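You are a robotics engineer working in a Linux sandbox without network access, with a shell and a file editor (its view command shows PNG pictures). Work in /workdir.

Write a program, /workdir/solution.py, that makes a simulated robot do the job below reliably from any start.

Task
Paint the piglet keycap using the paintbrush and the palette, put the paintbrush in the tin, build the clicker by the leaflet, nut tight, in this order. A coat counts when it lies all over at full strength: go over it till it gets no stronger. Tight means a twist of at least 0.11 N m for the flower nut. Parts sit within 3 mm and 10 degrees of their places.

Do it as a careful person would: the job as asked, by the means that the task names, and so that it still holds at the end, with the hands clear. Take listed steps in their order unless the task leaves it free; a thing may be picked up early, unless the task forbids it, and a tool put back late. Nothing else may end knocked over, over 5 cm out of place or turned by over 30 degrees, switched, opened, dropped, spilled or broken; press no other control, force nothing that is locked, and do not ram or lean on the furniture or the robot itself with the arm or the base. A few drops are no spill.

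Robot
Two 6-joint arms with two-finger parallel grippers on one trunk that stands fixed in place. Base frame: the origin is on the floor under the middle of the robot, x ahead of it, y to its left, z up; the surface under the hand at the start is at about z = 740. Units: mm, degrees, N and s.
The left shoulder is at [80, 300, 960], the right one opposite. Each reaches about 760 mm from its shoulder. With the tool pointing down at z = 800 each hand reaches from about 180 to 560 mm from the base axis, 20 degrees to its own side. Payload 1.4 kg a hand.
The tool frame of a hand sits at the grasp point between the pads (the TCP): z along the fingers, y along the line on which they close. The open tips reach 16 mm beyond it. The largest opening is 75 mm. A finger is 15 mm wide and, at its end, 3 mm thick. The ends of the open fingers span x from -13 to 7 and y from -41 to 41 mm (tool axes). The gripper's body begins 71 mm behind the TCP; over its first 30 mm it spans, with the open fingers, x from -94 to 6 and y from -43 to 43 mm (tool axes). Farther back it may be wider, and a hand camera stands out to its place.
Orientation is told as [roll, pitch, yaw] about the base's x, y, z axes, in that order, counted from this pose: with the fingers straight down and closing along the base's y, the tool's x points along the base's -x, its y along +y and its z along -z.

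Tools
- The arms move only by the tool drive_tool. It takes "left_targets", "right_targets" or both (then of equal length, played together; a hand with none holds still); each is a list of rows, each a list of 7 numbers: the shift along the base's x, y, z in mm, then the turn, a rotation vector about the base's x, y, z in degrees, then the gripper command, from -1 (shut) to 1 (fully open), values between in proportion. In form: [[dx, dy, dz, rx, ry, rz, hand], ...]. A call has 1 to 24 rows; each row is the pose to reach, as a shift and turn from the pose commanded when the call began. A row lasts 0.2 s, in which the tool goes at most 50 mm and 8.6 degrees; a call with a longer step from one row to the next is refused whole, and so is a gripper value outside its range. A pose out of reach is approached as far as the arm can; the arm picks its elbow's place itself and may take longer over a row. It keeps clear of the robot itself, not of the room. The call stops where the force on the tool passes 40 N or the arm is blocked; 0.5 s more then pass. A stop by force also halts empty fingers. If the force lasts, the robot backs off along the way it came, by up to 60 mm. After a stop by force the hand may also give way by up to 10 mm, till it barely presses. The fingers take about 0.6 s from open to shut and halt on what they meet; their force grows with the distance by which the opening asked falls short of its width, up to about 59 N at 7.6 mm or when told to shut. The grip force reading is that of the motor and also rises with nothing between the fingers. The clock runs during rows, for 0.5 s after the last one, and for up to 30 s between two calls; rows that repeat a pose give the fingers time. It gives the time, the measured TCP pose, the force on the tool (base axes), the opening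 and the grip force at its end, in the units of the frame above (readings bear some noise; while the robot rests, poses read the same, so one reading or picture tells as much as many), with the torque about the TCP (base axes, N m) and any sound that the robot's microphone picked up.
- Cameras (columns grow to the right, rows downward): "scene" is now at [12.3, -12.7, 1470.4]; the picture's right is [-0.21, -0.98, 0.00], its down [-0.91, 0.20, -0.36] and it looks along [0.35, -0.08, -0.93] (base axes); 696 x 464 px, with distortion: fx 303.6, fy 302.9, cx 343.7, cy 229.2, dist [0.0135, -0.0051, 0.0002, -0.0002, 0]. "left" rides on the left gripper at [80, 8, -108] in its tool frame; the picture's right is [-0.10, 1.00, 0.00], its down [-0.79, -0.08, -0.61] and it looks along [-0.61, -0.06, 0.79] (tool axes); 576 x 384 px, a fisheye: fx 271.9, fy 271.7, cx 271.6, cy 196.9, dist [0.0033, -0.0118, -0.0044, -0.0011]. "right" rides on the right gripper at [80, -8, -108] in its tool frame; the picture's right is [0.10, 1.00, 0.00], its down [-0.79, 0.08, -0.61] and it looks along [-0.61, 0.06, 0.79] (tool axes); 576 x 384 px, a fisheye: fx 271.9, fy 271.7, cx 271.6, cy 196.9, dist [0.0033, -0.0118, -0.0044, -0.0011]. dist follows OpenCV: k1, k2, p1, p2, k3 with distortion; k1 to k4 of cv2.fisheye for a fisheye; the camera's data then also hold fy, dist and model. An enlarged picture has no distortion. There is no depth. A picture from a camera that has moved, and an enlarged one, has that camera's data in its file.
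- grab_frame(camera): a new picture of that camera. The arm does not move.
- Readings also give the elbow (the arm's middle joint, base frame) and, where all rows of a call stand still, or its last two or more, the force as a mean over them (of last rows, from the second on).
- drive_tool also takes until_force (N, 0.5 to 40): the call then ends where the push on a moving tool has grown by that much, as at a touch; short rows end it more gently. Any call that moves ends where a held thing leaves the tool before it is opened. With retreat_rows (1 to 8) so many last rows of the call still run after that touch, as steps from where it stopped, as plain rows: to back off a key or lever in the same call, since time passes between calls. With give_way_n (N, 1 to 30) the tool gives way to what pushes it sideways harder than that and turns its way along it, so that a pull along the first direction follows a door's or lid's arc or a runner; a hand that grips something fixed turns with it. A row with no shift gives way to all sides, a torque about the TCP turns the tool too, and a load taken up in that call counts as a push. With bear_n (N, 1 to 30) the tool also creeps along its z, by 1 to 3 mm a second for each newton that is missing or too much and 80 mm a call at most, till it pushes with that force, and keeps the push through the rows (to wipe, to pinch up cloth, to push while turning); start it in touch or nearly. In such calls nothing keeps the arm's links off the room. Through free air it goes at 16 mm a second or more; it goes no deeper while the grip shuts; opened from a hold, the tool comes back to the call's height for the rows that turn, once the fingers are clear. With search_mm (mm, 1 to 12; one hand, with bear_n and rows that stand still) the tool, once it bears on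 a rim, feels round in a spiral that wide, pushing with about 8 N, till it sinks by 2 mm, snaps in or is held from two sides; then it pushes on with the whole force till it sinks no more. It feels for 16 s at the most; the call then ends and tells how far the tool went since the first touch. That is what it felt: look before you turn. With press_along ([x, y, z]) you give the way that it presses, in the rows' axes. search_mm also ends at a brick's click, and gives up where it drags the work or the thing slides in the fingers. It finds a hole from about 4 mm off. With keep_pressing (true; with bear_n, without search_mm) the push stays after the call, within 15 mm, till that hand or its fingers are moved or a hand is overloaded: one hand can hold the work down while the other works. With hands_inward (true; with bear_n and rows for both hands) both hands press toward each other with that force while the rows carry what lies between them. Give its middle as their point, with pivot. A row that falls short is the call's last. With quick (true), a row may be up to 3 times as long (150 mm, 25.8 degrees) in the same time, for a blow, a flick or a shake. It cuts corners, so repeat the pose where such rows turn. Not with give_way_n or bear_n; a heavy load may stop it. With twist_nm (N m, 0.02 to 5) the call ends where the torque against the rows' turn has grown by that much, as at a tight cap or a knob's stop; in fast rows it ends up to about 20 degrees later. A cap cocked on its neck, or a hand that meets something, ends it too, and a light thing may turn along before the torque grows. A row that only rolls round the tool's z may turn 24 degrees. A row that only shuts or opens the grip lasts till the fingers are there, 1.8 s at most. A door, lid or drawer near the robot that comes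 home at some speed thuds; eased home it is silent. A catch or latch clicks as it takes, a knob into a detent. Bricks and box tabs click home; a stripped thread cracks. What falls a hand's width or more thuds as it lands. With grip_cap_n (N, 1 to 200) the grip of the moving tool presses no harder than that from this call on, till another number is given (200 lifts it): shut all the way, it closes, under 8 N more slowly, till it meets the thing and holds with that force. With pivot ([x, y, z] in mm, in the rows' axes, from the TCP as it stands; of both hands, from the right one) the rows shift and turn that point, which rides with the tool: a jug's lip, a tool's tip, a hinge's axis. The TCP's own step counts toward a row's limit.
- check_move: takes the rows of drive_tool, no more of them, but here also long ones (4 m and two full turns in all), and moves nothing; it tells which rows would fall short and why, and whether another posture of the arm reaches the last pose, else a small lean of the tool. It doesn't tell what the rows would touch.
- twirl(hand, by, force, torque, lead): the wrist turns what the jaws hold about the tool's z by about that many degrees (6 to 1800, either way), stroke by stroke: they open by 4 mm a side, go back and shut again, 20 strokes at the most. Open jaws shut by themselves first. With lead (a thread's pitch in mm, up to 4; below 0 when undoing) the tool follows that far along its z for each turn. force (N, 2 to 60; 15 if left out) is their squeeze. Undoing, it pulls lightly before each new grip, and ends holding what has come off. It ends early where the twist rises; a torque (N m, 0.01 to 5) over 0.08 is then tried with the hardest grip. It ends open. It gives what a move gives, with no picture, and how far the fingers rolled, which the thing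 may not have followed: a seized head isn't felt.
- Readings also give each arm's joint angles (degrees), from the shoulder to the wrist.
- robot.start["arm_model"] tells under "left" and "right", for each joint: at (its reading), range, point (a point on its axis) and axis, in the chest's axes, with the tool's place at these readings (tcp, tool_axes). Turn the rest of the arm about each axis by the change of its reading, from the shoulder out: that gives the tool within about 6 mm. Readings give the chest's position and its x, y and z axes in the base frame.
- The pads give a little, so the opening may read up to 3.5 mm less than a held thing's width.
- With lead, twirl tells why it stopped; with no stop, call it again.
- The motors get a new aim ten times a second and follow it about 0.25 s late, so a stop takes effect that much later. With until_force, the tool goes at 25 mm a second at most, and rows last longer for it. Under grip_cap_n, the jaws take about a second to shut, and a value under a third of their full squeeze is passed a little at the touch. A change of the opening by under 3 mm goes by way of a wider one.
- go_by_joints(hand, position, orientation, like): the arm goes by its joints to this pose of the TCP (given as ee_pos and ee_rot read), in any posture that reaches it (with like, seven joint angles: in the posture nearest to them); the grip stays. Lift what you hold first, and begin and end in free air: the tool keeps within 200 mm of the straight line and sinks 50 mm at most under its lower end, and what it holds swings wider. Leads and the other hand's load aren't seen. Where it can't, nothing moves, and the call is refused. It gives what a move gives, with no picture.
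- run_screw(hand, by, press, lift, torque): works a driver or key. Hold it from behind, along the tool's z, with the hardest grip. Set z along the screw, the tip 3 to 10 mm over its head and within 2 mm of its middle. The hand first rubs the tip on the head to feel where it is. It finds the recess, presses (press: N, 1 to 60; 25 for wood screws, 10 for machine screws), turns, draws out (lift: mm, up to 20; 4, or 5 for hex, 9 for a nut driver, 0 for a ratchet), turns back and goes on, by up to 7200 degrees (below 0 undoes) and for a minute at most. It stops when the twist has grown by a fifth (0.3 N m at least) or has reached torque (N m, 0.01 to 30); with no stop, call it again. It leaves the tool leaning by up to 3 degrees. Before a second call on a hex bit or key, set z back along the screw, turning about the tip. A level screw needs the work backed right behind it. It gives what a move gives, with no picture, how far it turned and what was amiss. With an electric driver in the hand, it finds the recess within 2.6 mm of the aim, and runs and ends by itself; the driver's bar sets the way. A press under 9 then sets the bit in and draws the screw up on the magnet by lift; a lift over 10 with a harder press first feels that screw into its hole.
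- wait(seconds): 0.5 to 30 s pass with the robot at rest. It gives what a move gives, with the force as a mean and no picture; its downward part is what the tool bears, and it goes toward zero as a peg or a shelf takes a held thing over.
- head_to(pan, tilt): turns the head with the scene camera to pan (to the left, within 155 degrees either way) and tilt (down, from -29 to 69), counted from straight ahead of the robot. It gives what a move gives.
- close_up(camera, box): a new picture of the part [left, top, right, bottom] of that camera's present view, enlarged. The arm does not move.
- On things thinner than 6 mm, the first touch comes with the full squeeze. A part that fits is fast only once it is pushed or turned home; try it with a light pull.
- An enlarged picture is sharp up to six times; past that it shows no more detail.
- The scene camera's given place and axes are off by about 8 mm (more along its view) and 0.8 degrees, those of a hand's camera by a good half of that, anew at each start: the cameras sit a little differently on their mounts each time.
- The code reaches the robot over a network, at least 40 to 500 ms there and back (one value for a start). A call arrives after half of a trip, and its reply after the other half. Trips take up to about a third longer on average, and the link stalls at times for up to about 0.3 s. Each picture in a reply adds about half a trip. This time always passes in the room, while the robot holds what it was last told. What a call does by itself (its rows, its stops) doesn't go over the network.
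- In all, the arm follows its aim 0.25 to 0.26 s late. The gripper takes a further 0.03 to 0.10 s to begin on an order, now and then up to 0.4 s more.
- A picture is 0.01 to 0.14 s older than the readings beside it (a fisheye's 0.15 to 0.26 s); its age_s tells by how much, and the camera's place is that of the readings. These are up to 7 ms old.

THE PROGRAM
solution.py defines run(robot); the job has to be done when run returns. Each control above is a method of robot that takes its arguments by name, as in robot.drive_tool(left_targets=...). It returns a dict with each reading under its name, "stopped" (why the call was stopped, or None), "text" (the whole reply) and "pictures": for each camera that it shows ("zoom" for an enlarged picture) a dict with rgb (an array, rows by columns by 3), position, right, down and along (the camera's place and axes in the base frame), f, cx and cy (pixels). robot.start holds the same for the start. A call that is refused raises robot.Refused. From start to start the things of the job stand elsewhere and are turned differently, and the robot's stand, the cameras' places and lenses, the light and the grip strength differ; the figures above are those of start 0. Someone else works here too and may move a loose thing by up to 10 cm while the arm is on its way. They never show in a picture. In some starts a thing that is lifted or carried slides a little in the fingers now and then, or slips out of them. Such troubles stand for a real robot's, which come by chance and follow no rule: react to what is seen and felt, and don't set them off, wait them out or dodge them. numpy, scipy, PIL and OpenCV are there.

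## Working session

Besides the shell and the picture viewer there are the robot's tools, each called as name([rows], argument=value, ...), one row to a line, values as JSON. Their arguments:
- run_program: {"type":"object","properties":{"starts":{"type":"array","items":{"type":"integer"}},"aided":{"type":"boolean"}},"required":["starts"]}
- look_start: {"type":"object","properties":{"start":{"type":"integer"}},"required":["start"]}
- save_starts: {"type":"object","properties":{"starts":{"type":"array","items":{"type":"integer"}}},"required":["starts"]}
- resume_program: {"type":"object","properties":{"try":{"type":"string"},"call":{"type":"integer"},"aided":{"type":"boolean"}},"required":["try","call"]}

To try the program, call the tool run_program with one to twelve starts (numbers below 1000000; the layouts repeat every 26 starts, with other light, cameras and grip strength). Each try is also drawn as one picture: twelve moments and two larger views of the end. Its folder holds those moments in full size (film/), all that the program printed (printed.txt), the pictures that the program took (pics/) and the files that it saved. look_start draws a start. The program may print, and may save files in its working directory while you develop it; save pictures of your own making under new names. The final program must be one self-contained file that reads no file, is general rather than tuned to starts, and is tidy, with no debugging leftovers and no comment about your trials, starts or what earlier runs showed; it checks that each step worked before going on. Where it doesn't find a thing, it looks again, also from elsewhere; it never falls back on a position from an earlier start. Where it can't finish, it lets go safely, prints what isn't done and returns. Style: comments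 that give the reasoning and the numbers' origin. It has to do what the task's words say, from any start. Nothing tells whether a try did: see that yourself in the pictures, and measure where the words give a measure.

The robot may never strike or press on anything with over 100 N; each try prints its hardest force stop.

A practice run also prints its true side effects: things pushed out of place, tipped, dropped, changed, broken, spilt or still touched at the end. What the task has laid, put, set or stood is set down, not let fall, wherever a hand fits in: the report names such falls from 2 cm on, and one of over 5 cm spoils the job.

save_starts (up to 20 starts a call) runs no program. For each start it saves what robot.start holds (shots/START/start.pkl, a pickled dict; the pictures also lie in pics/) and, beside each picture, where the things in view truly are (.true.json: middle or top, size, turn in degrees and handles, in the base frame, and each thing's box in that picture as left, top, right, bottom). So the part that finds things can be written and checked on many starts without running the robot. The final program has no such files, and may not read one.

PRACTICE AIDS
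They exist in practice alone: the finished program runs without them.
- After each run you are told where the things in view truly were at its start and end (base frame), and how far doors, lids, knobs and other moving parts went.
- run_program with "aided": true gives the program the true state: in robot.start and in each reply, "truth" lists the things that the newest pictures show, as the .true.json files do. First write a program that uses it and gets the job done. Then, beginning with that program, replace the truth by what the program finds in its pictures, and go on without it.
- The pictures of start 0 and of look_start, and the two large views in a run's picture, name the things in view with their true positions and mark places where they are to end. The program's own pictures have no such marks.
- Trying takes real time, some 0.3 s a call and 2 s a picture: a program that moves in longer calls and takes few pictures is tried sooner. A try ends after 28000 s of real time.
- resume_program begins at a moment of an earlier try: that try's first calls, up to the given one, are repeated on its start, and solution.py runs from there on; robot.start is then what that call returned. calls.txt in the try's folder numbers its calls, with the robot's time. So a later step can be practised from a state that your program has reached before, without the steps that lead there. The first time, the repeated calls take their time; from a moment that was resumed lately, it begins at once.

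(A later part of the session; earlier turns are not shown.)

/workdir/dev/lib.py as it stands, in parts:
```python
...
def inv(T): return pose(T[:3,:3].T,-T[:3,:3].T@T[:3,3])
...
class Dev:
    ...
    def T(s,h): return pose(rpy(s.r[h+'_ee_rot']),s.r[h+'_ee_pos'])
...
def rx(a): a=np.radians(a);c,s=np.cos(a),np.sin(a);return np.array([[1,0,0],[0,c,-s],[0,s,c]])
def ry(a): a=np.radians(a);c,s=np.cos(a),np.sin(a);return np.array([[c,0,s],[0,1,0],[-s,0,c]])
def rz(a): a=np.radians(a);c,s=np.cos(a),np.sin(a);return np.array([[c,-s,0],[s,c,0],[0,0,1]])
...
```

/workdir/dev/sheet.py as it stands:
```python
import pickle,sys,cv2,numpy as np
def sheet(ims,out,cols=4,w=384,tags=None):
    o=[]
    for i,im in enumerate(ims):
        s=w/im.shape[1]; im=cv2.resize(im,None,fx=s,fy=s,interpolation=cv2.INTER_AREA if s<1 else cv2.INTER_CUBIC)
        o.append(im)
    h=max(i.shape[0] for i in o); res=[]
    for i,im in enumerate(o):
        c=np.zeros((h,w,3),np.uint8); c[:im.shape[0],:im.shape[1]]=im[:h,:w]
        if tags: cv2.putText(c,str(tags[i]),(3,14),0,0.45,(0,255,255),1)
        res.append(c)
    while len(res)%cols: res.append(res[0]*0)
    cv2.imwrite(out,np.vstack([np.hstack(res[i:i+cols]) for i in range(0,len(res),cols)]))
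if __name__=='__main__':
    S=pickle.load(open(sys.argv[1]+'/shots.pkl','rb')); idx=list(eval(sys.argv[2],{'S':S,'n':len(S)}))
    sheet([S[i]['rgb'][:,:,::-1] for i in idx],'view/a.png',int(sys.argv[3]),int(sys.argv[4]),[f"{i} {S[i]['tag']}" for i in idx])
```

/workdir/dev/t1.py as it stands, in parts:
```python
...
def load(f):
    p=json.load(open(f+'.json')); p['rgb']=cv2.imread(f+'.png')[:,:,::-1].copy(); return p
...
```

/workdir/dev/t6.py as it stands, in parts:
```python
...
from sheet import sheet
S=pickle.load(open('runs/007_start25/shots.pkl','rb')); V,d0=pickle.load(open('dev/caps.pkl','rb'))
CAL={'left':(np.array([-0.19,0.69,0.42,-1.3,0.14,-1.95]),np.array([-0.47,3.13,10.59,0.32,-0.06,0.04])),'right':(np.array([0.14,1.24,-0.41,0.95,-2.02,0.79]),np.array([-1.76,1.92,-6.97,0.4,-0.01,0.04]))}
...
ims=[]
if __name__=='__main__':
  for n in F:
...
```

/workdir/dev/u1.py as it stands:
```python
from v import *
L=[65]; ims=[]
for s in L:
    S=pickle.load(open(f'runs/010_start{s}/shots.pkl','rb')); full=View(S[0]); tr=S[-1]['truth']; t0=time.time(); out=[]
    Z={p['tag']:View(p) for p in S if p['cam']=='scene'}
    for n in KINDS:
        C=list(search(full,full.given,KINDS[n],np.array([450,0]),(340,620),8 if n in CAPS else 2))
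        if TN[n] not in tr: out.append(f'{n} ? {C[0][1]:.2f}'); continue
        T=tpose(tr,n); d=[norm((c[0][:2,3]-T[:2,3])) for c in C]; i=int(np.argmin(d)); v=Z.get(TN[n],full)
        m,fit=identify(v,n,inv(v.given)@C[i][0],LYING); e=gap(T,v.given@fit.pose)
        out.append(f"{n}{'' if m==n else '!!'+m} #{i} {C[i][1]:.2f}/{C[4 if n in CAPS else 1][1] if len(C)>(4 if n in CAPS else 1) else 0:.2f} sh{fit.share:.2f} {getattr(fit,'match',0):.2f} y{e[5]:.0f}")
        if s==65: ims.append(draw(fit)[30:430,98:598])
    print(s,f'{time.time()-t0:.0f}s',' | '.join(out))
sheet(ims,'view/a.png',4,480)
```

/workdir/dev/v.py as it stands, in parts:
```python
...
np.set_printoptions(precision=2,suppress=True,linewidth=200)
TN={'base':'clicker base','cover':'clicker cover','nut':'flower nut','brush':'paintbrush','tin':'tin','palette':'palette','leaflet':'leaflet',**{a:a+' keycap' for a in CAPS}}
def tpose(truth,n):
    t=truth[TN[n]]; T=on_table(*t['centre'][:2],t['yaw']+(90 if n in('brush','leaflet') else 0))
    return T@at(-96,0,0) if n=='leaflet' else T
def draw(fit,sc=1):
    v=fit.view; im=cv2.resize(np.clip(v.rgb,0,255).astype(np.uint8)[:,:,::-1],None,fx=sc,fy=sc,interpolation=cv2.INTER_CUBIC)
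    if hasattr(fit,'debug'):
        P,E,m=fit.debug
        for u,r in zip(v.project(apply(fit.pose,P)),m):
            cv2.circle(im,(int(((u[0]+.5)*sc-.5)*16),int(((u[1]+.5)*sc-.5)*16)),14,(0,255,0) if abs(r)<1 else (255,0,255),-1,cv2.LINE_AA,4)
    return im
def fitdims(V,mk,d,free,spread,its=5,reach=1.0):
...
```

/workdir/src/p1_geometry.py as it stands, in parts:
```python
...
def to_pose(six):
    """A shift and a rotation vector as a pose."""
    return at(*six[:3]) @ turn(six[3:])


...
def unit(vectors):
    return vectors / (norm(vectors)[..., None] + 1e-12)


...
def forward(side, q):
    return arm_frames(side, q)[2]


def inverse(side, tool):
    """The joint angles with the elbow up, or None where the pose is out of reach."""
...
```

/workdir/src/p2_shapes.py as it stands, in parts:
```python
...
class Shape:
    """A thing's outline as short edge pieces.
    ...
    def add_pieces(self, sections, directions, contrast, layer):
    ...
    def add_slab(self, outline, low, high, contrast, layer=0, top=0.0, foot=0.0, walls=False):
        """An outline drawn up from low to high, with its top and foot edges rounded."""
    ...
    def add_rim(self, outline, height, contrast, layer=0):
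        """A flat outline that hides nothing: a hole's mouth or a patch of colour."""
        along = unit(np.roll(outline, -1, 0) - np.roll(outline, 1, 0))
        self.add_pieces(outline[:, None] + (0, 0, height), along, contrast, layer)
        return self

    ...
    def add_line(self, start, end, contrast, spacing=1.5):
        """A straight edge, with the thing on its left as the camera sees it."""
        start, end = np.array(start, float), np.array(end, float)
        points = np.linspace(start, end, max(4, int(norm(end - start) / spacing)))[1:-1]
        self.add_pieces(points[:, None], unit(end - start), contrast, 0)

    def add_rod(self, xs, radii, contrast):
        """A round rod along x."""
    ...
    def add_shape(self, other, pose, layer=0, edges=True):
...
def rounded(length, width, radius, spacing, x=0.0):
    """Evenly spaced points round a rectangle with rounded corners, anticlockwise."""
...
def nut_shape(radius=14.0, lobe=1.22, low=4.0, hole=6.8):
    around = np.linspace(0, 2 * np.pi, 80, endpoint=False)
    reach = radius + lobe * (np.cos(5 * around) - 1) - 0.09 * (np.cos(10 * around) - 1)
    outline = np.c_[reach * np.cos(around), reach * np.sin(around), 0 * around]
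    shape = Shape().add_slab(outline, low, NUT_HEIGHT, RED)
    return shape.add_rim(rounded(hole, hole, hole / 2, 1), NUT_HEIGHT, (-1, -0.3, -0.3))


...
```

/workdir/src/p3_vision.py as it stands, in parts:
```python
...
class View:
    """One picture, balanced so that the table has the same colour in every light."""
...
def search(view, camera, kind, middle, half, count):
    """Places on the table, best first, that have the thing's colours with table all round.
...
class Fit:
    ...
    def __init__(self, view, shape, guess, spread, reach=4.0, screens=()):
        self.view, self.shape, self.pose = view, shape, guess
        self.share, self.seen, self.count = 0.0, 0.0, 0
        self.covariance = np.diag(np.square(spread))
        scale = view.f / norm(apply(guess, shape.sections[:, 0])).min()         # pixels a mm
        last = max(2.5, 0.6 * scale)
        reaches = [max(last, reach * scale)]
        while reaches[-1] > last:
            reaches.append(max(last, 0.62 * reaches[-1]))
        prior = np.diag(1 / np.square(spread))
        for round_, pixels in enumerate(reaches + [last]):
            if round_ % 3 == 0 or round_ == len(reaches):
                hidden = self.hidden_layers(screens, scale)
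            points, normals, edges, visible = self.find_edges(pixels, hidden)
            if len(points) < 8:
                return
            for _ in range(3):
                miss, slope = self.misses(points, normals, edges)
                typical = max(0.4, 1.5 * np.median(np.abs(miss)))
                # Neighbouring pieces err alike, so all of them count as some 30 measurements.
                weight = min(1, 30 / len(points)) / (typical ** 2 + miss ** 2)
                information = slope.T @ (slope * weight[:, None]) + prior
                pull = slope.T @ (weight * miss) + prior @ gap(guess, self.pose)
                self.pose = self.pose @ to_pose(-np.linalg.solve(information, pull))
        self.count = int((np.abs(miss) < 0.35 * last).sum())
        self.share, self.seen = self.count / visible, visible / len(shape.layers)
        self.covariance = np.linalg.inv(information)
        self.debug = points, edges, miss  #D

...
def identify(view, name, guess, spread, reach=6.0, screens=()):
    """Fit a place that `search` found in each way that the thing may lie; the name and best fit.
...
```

View /workdir/view/a.png

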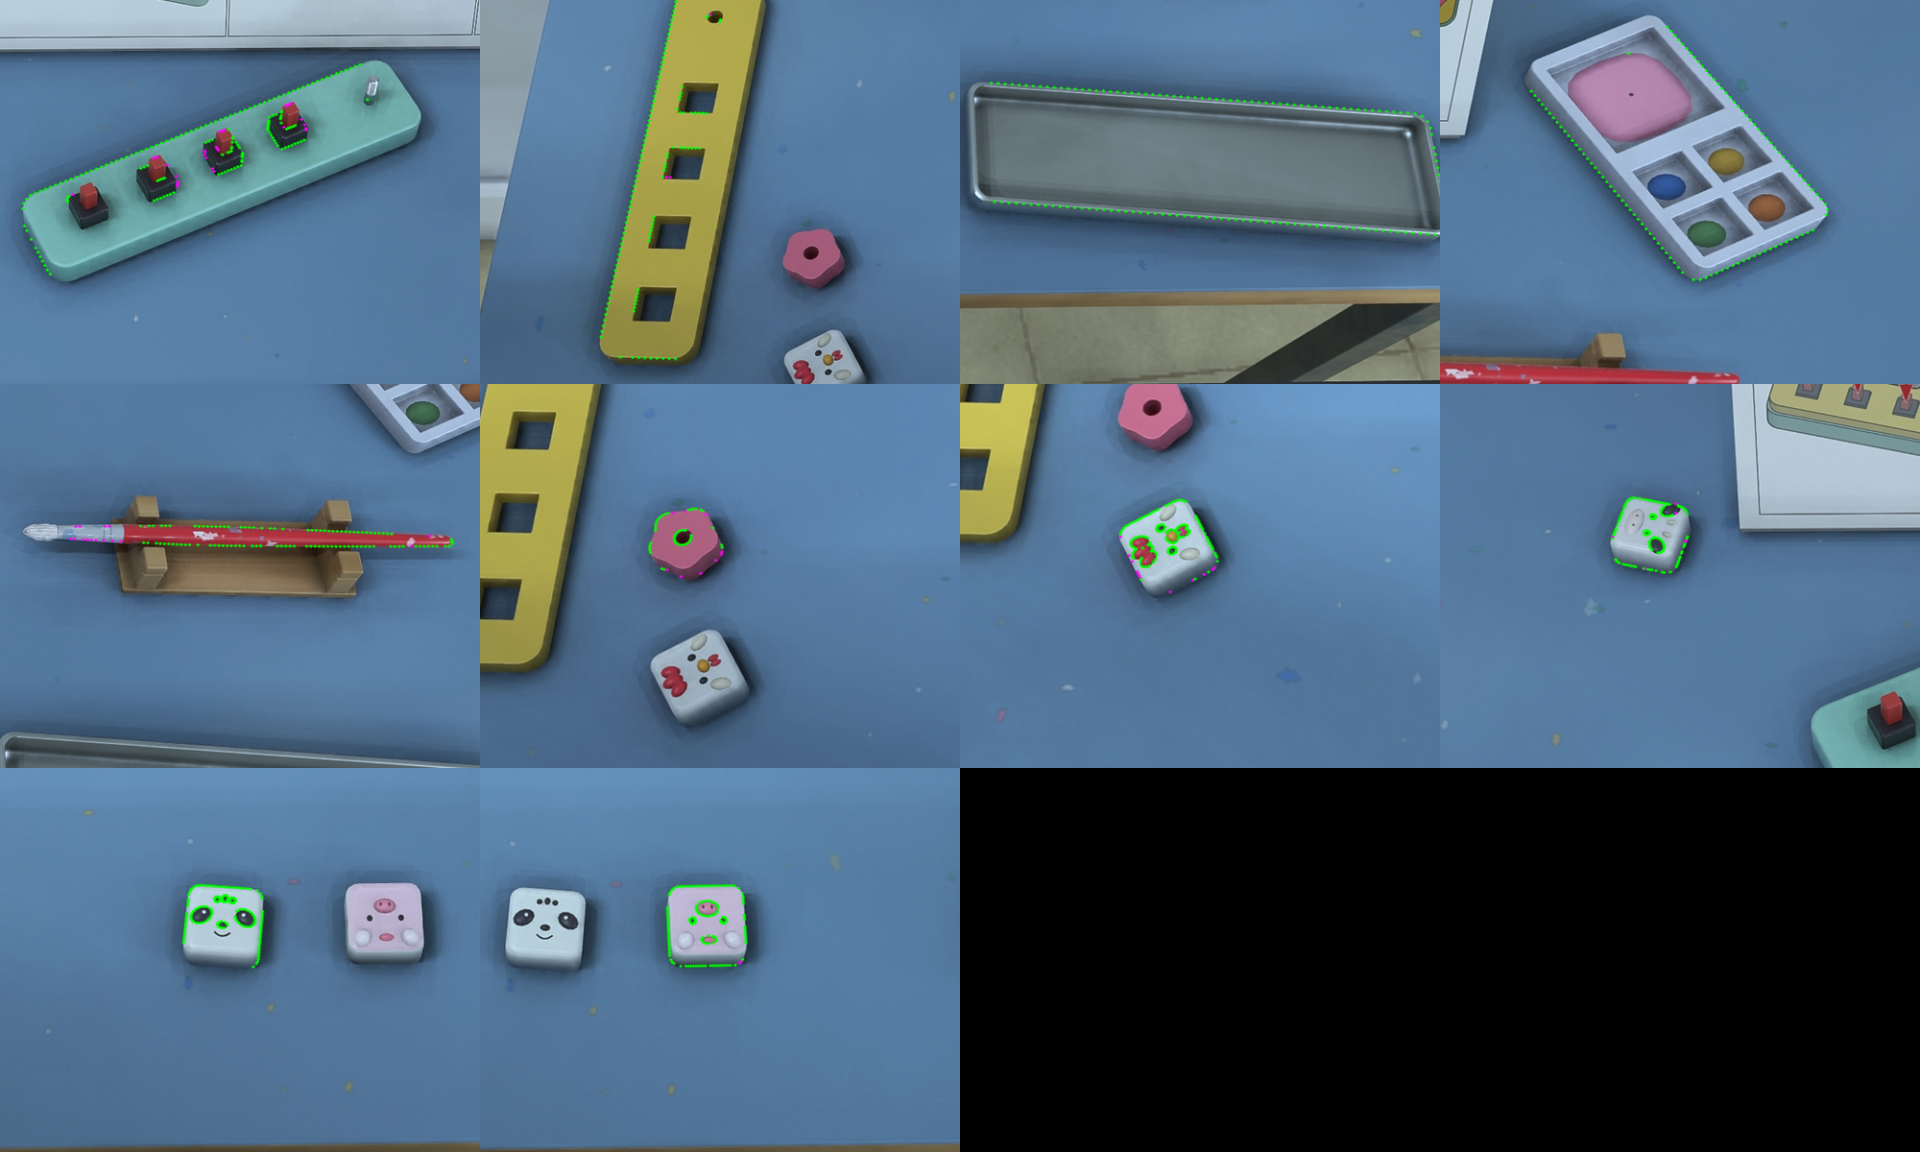

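```bash
cd /workdir; sed -i 's/typical = max(0.4, 1.5 \* np.median(np.abs(miss)))/typical = max(0.4, 1.5 * np.median(np.abs(miss)), (pixels - last) \/ 4)/' src/p3_vision.py
sed -i 's/^L=.*/L=[65,62,52]; ims=[]/; s/,LYING)/,np.array([30,30,25,1.5,1.5,15]),8)/; s/ y{e\[5\]:.0f}/ y{e[5]:.0f} z{e[2]:.0f}/' dev/u1.py; python3 dev/u1.py
cat > dev/u3.py <<'E'
from v import *
ims=[]
S=pickle.load(open('runs/007_start25/shots.pkl','rb'))
CAL={'left':(np.array([-0.19,0.69,0.42,-1.3,0.14,-1.95]),np.array([-0.47,3.13,10.59,0.32,-0.06,0.04])),'right':(np.array([0.14,1.24,-0.41,0.95,-2.02,0.79]),np.array([-1.76,1.92,-6.97,0.4,-0.01,0.04]))}
def toolof(p): r=p['read'];h=p['cam'];a=r[h+'_ee_rot']; return at(*r[h+'_ee_pos'])@rz(a[2])@ry(a[1])@rx(a[0])@DOWN
def cam(p,v): h=p['cam'];T=toolof(p); return forward(h,inverse(h,T)+CAL[h][0])@inv(T)@v.given@to_pose(CAL[h][1])
sp=np.array([15,15,5,1,1,15.])
def views(n,tag):
    V=[]
    for i,p in enumerate(S):
        if p['tag']==tag:
            v=View(p,1.33); C=cam(p,v); T=tpose(p['truth'],n); c=list(search(v,C,KINDS[n],T[:2,3],(KINDS[n].size.max()/2+40,)*2,1))
            if not c: print('none',n,i); continue
            m,f=identify(v,n,inv(C)@c[0][0],sp); V.append([v,f.pose,(),C]); 
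    return V
if __name__=='__main__':
    def rep(V): print('   z',[round((v[3]@v[1])[2,3]-740,1) for v in V])
    V=views('palette','palette'); d,o=fitdims(V,lambda d:Shape().add_slab(rounded(126,d['W'],d['r'],3),0,d['H'],PALE,top=1).add_rim(rounded(d['a'],d['b'],d['pr'],3.1,d['x']),d['z'],(1,-1,0)),dict(W=72,r=6,H=10,a=43,b=50,pr=14,x=-31,z=7),['W','r','H','a','b','pr','x','z'],sp,8,3); rep(V); ims+=[draw(o[0]),draw(o[3])]
    V=views('tin','tin f'); d,o=fitdims(V,lambda d:Shape().add_rim(rounded(250,d['W'],d['r'],4.05),18,PALE),dict(W=70,r=8),['W','r'],sp,6,3); rep(V); ims+=[draw(o[0]),draw(o[3])]
    def br(d):
        s=Shape(); s.add_rod((-100,-75,-50,-25,0,25,d['e']),[d[k] for k in 'abcfghi'],(1,-.7,-.3)); s.add_rod((53,83),(d['j'],d['k']),PALE)
        s.add_line((d['e'],-3,3),(d['e'],3,3),(1,-.7,-.3),.6); s.add_line((-100,2,0),(-100,-2,0),(1,-.7,-.3),.6); return Shape().add_shape(s,up(22))
    V=views('brush','paintbrush'); d,o=fitdims(V,br,dict(a=2.2,b=3,c=3.5,f=4,g=4.5,h=4.5,i=3.8,j=3.8,k=3,e=53),list('abcfghijk'),sp,6,2); rep(V); ims+=[draw(o[0]),draw(o[3])]
    V=views('nut','flower nut'); d,o=fitdims(V,lambda d:nut_shape(14,d['lobe'],d['low'],d['hole']),dict(lobe=1.22,low=4,hole=6.8),['lobe','low','hole'],sp); rep(V); ims+=[draw(o[0]),draw(o[3])]
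    for a in CAPS:
        V=views(a,a+' keycap'); rep(V)
    V=views('cover','clicker cover f'); rep(V)
    sheet(ims,'view/a.png',4,480)
E
python3 dev/u3.py
```

```text
65 5s leaflet ? 0.94 | base #0 0.79/0.38 sh0.85 0.00 y1 z28 | cover #0 0.89/0.70 sh0.91 0.00 y1 z27 | tin #0 0.95/0.64 sh0.97 0.00 y-179 z19 | palette #0 0.73/0.48 sh0.71 0.00 y0 z21 | brush #0 0.67/0.36 sh0.57 0.00 y-0 z16 | nut #0 0.84/0.70 sh0.68 0.00 y144 z20 | hen #2 0.93/0.91 sh0.74 0.97 y1 z22 | cow #4 0.91/0.91 sh0.82 0.97 y1 z22 | panda #0 0.98/0.91 sh0.80 0.98 y0 z21 | piglet #1 0.98/0.91 sh0.90 0.91 y1 z16
62 6s leaflet #0 0.99/0.64 sh0.99 0.00 y1 z-0 | base #0 0.76/0.39 sh0.67 0.00 y1 z-3 | cover #0 0.93/0.48 sh0.77 0.00 y0 z-4 | tin #0 0.75/0.60 sh0.55 0.00 y-0 z-7 | palette #0 0.80/0.49 sh0.72 0.00 y0 z-6 | brush #0 0.66/0.00 sh0.74 0.00 y1 z7 | nut #0 0.89/0.63 sh0.68 0.00 y144 z-8 | hen #2 0.96/0.91 sh0.78 0.97 y0 z-13 | cow #3 0.95/0.91 sh0.87 0.97 y0 z-17 | panda #0 0.98/0.91 sh0.79 0.97 y0 z-9 | piglet #1 0.96/0.91 sh0.91 0.95 y0 z-11
52 6s leaflet #0 1.00/0.64 sh0.99 0.00 y-1 z-8 | base #0 0.80/0.41 sh0.83 0.00 y-0 z-9 | cover #0 0.93/0.49 sh0.90 0.00 y-0 z-7 | tin #0 0.86/0.60 sh0.97 0.00 y179 z-14 | palette #0 0.80/0.50 sh0.68 0.00 y-0 z-15 | brush #0 0.70/0.00 sh0.64 0.00 y-1 z-10 | nut #0 0.91/0.77 sh0.71 0.00 y-1 z-11 | hen #1 0.96/0.87 sh0.85 0.97 y-0 z-12 | cow #2 0.94/0.87 sh0.79 0.97 y-1 z-15 | panda #3 0.90/0.87 sh0.45 0.82 y-0 z-56 | piglet #0 0.97/0.87 sh0.60 0.74 y-1 z-36
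{'W': 72.14, 'r': 6.22, 'H': 9.75, 'a': 44.23, 'b': 52.38, 'pr': 16.64, 'x': -30.3, 'z': 3.91} [0.66 0.8  0.71 0.65 0.84 0.74]
   z [np.float64(-2.2), np.float64(-2.9), np.float64(-3.5), np.float64(-4.0), np.float64(-3.9), np.float64(-3.2)]
{'W': 70.09, 'r': 8.36} [0.86 0.97 0.94 0.97]
   z [np.float64(0.4), np.float64(-1.4), np.float64(-2.6), np.float64(-2.2)]
{'a': 2.47, 'b': 3.23, 'c': 3.7, 'f': 4.01, 'g': 4.31, 'h': 4.39, 'i': 4.33, 'j': 4.32, 'k': 2.96, 'e': 53} [0.44 0.82 0.77 0.76 0.77 0.85]
   z [np.float64(-2.4), np.float64(3.0), np.float64(0.3), np.float64(-2.0), np.float64(0.5), np.float64(-0.3)]
{'lobe': 0.98, 'low': 3.67, 'hole': 7.02} [0.87 0.86 0.86 0.87 0.88 0.89]
   z [np.float64(-5.2), np.float64(-5.2), np.float64(-5.5), np.float64(-5.1), np.float64(-5.0), np.float64(-4.9)]
   z [np.float64(-2.0), np.float64(-2.1), np.float64(-2.3), np.float64(-2.5), np.float64(-2.4), np.float64(-2.4)]
   z [np.float64(-2.7), np.float64(-2.2), np.float64(-2.5), np.float64(-2.7), np.float64(-2.5), np.float64(-2.0)]
   z [np.float64(-1.4), np.float64(-1.7), np.float64(-1.5), np.float64(-5.9), np.float64(-3.1), np.float64(-2.2)]
   z [np.float64(-2.3), np.float64(-2.4), np.float64(-2.8), np.float64(-2.2), np.float64(-2.2), np.float64(-1.9)]
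   z [np.float64(-3.5), np.float64(-2.7), np.float64(-3.5), np.float64(-4.0), np.float64(-4.3), np.float64(-3.4)]
```

View /workdir/view/a.png

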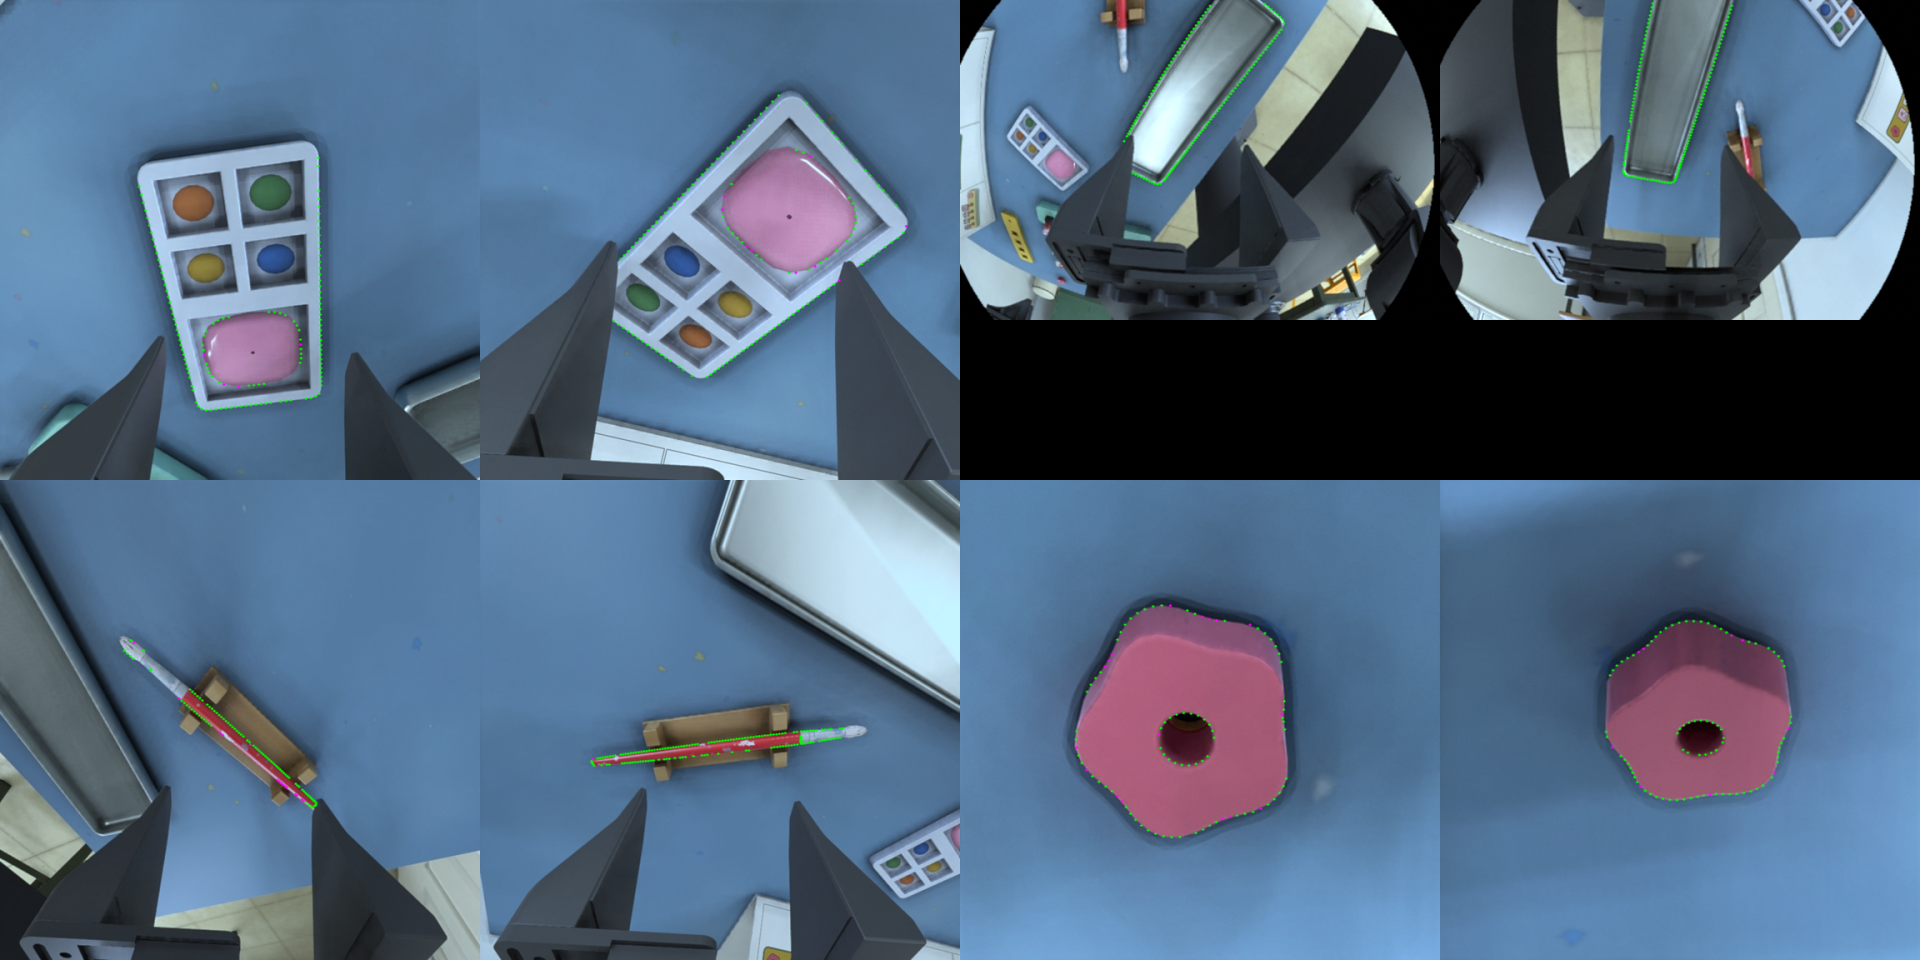

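```bash
cd /workdir; cat > dev/u4.py <<'E'
from u3 import *
def nut(d):
    a=np.linspace(0,2*np.pi,80,endpoint=False); r=d['R']+d['A']*np.cos(5*a)+d['B']*np.cos(10*a)+d['C']*np.cos(15*a)
    return Shape().add_slab(np.c_[r*np.cos(a),r*np.sin(a),0*a],d['low'],14,RED,top=d['t'],foot=d['f']).add_rim(rounded(d['h'],d['h'],d['h']/2,1.02),14,(-1,-.3,-.3))
V=views('nut','flower nut'); d,o=fitdims(V,nut,dict(R=12.55,A=1,B=0,C=0,low=4,t=.3,f=.3,h=6.8),['A','B','C','low','t','f','h'],sp,10); print([round((v[3]@v[1])[2,3]-740,1) for v in V]); ims=[draw(o[0]),draw(o[3])]
def fing(d,w):
    global FINGER
    import v as vv
    vv.FINGER=[(16.,d['r0'],d['t0']),(d['z1'],d['r1'],d['t1']),(-40.,d['r2'],d['t2'])]
    s=Shape()
    for way in(1,-1):
        F=vv.FINGER; inner=[(r,way*w/2,z) for z,r,_ in F[::-1]]; outer=[(7,way*(w/2+t),z) for z,_,t in F]
        path=(inner+[(7,way*w/2,16)]+outer)[::-way]
        for a,b in zip(path,path[1:]):
            a,b=np.array(a,float),np.array(b,float); s.add_pieces(np.linspace(a,b,12)[1:-1,None],unit(b-a),DARK,0)
    return s
V=[];M=[]
for s in [52,55,58,61,62,65,67,73,75,76]:
    for p in pickle.load(open(f'runs/010_start{s}/shots.pkl','rb')):
        if p['tag']=='fing70':
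            v=View(p,1.33); T=inv(v.given)@toolof(p); V.append([v,T]); M.append((T,p['read'][p['cam']+'_grip_width']))
d=dict(r0=-7,t0=3,z1=-2,r1=-25,t1=5,r2=-63,t2=18); w=np.mean([m[1] for m in M]); print([m[1] for m in M]); spf=np.array([8,8,8,.5,.5,.5])
for v in V: v[1]=max([Fit(v[0],fing(d,w),v[1]@at(x,y,0),spf,5) for x in(-5,0,5) for y in(-5,0,5)],key=lambda f:f.share).pose
d,o=fitdims(V,lambda d:fing(d,w),d,list(d),spf,10,2)
E=np.array([gap(inv(m[0]),inv(v[1])) for m,v in zip(M,V)]); print(E.mean(0),E.std(0)); print(E[:6])
ims+=[draw(o[0]),draw(o[5])]; sheet(ims,'view/a.png',4,480)
E
python3 dev/u4.py
```

```text
{'R': 12.55, 'A': 0.9, 'B': 0.01, 'C': -0.0, 'low': 3.86, 't': 0.41, 'f': 0.38, 'h': 6.69} [0.89 0.95 0.93 0.88 0.94 0.93]
[np.float64(1.8), np.float64(1.6), np.float64(1.5), np.float64(1.6), np.float64(2.0), np.float64(2.1)]
[70.1, 70.1, 70.2, 70.0, 70.1, 69.9, 69.8, 69.9, 69.9, 69.9, 70.0, 70.1, 69.8, 70.0, 70.2, 69.9, 70.1, 70.0, 70.2, 70.0]
{'r0': -4.17, 't0': 2.85, 'z1': -10.17, 'r1': -25.54, 't1': 7.87, 'r2': -72.5, 't2': 20.99} [0.8  0.75 0.77 0.75 0.78 0.78 0.74 0.73 0.79 0.79 0.8  0.81 0.77 0.79 0.81 0.81 0.78 0.71 0.82 0.79]
[-0.6  -4.69  0.19 -1.16 -0.12 -0.09] [2.38 3.39 7.1  0.3  0.23 0.24]
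[[ -0.32  -0.03  15.63  -1.09  -0.56   0.01]
 [ -3.75  -6.21  -7.8   -0.82  -0.07  -0.48]
 [  0.39 -10.77   6.31  -1.12  -0.27   0.24]
 [ -5.39   2.72  -2.77  -0.49   0.06   0.  ]
 [ -4.34  -4.22  -1.28  -1.23  -0.09  -0.33]
 [ -3.04  -4.27  -5.15  -1.33  -0.29  -0.47]]
```

View /workdir/view/a.png

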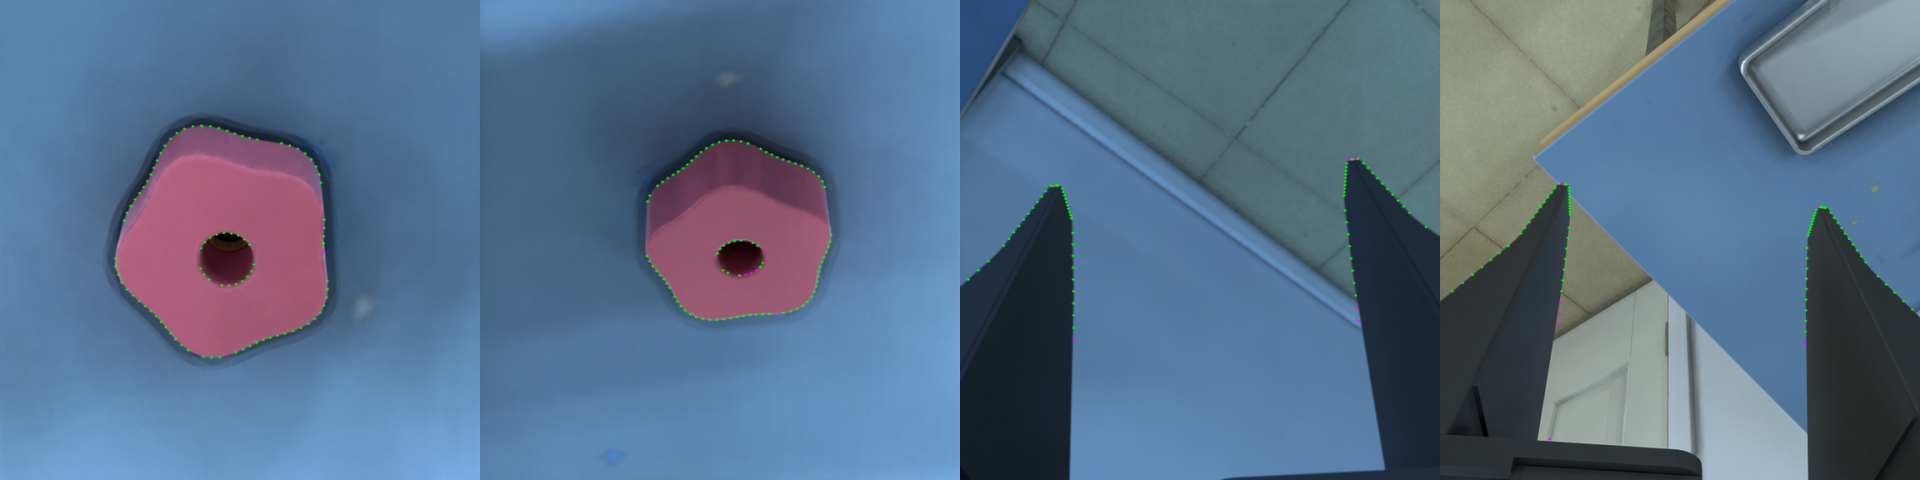

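```bash
cd /workdir; sed -i 's/spf=np.array(\[8,8,8,.5,.5,.5\])/spf=np.array([8,8,8,.03,.03,.4])/; /^V=views/d; s/^ims+=/ims=/' dev/u4.py; python3 dev/u4.py; python3 - <<'E'
import pickle
d=pickle.load(open('/workdir/shots/0/start.pkl','rb')); print([k for k in d]); 
for k,v in d['arm_model']['left'].items(): print(k,v)
E
```

```text
[70.1, 70.1, 70.2, 70.0, 70.1, 69.9, 69.8, 69.9, 69.9, 69.9, 70.0, 70.1, 69.8, 70.0, 70.2, 69.9, 70.1, 70.0, 70.2, 70.0]
{'r0': -4.28, 't0': 2.96, 'z1': -10.68, 'r1': -26.34, 't1': 7.68, 'r2': -71.5, 't2': 20.03} [0.72 0.75 0.82 0.71 0.77 0.76 0.7  0.69 0.76 0.75 0.76 0.76 0.79 0.78 0.78 0.75 0.73 0.76 0.73 0.73]
[-1.16 -1.9   0.32 -0.02  0.09 -0.14] [2.55 3.24 7.08 0.02 0.2  0.28]
[[-1.83  2.31 15.8  -0.02  0.06 -0.13]
 [-5.18 -3.98 -7.55  0.01  0.46 -0.64]
 [ 0.04 -8.18  6.29 -0.02 -0.14  0.16]
 [-5.35  4.19 -2.63  0.02  0.05 -0.06]
 [-5.54 -1.23 -1.11 -0.02  0.36 -0.52]
 [-4.72 -0.92 -4.88 -0.    0.34 -0.51]]
['stopped', 'text', 'clock', 'left_ee_pos', 'left_ee_rot', 'left_force', 'left_ft_torque', 'left_grip_width', 'left_finger_force', 'left_joint angles', 'left_elbow', 'right_ee_pos', 'right_ee_rot', 'right_force', 'right_ft_torque', 'right_grip_width', 'right_finger_force', 'right_joint angles', 'right_elbow', 'chest position', 'chest axes', 'head pan, tilt', 'pictures', 'arm_model']
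at [-0.17, 27.25, 0.0, 93.19, 59.94, 89.77, -0.16]
range [[-148.0, 173.0], [-88.0, 118.0], [0.0, 0.0], [2.0, 175.0], [-88.0, 88.0], [2.0, 178.0], [-118.0, 118.0]]
point [[60.0, 300.0, -40.9], [80.0, 300.0, 0.0], [80.0, 300.0, 0.0], [200.9, 300.4, 234.7], [442.5, 301.1, 162.3], [481.5, 301.2, 88.0], [441.8, 301.0, 53.0]]
axis [[0.0, 0.0, -1.0], [-0.0029, 1.0, 0.0], [0.0, 0.0, 0.0], [-0.0029, 1.0, 0.0], [-0.0029, 1.0, 0.0], [1.0, 0.0029, -0.0067], [0.0067, 0.0041, 1.0]]
slides [False, False, False, False, False, False, False]
tcp [396.9, 300.4, -77.7]
tool_axes [[-1.0, -0.0001, 0.0067], [-0.0002, 1.0, -0.0041], [-0.0067, -0.0041, -1.0]]
```

```bash
cd /workdir; python3 dev/sheet.py runs/007_start25 '[105,107,108,110,112,113]' 3 600
```

```text
(no output)
```

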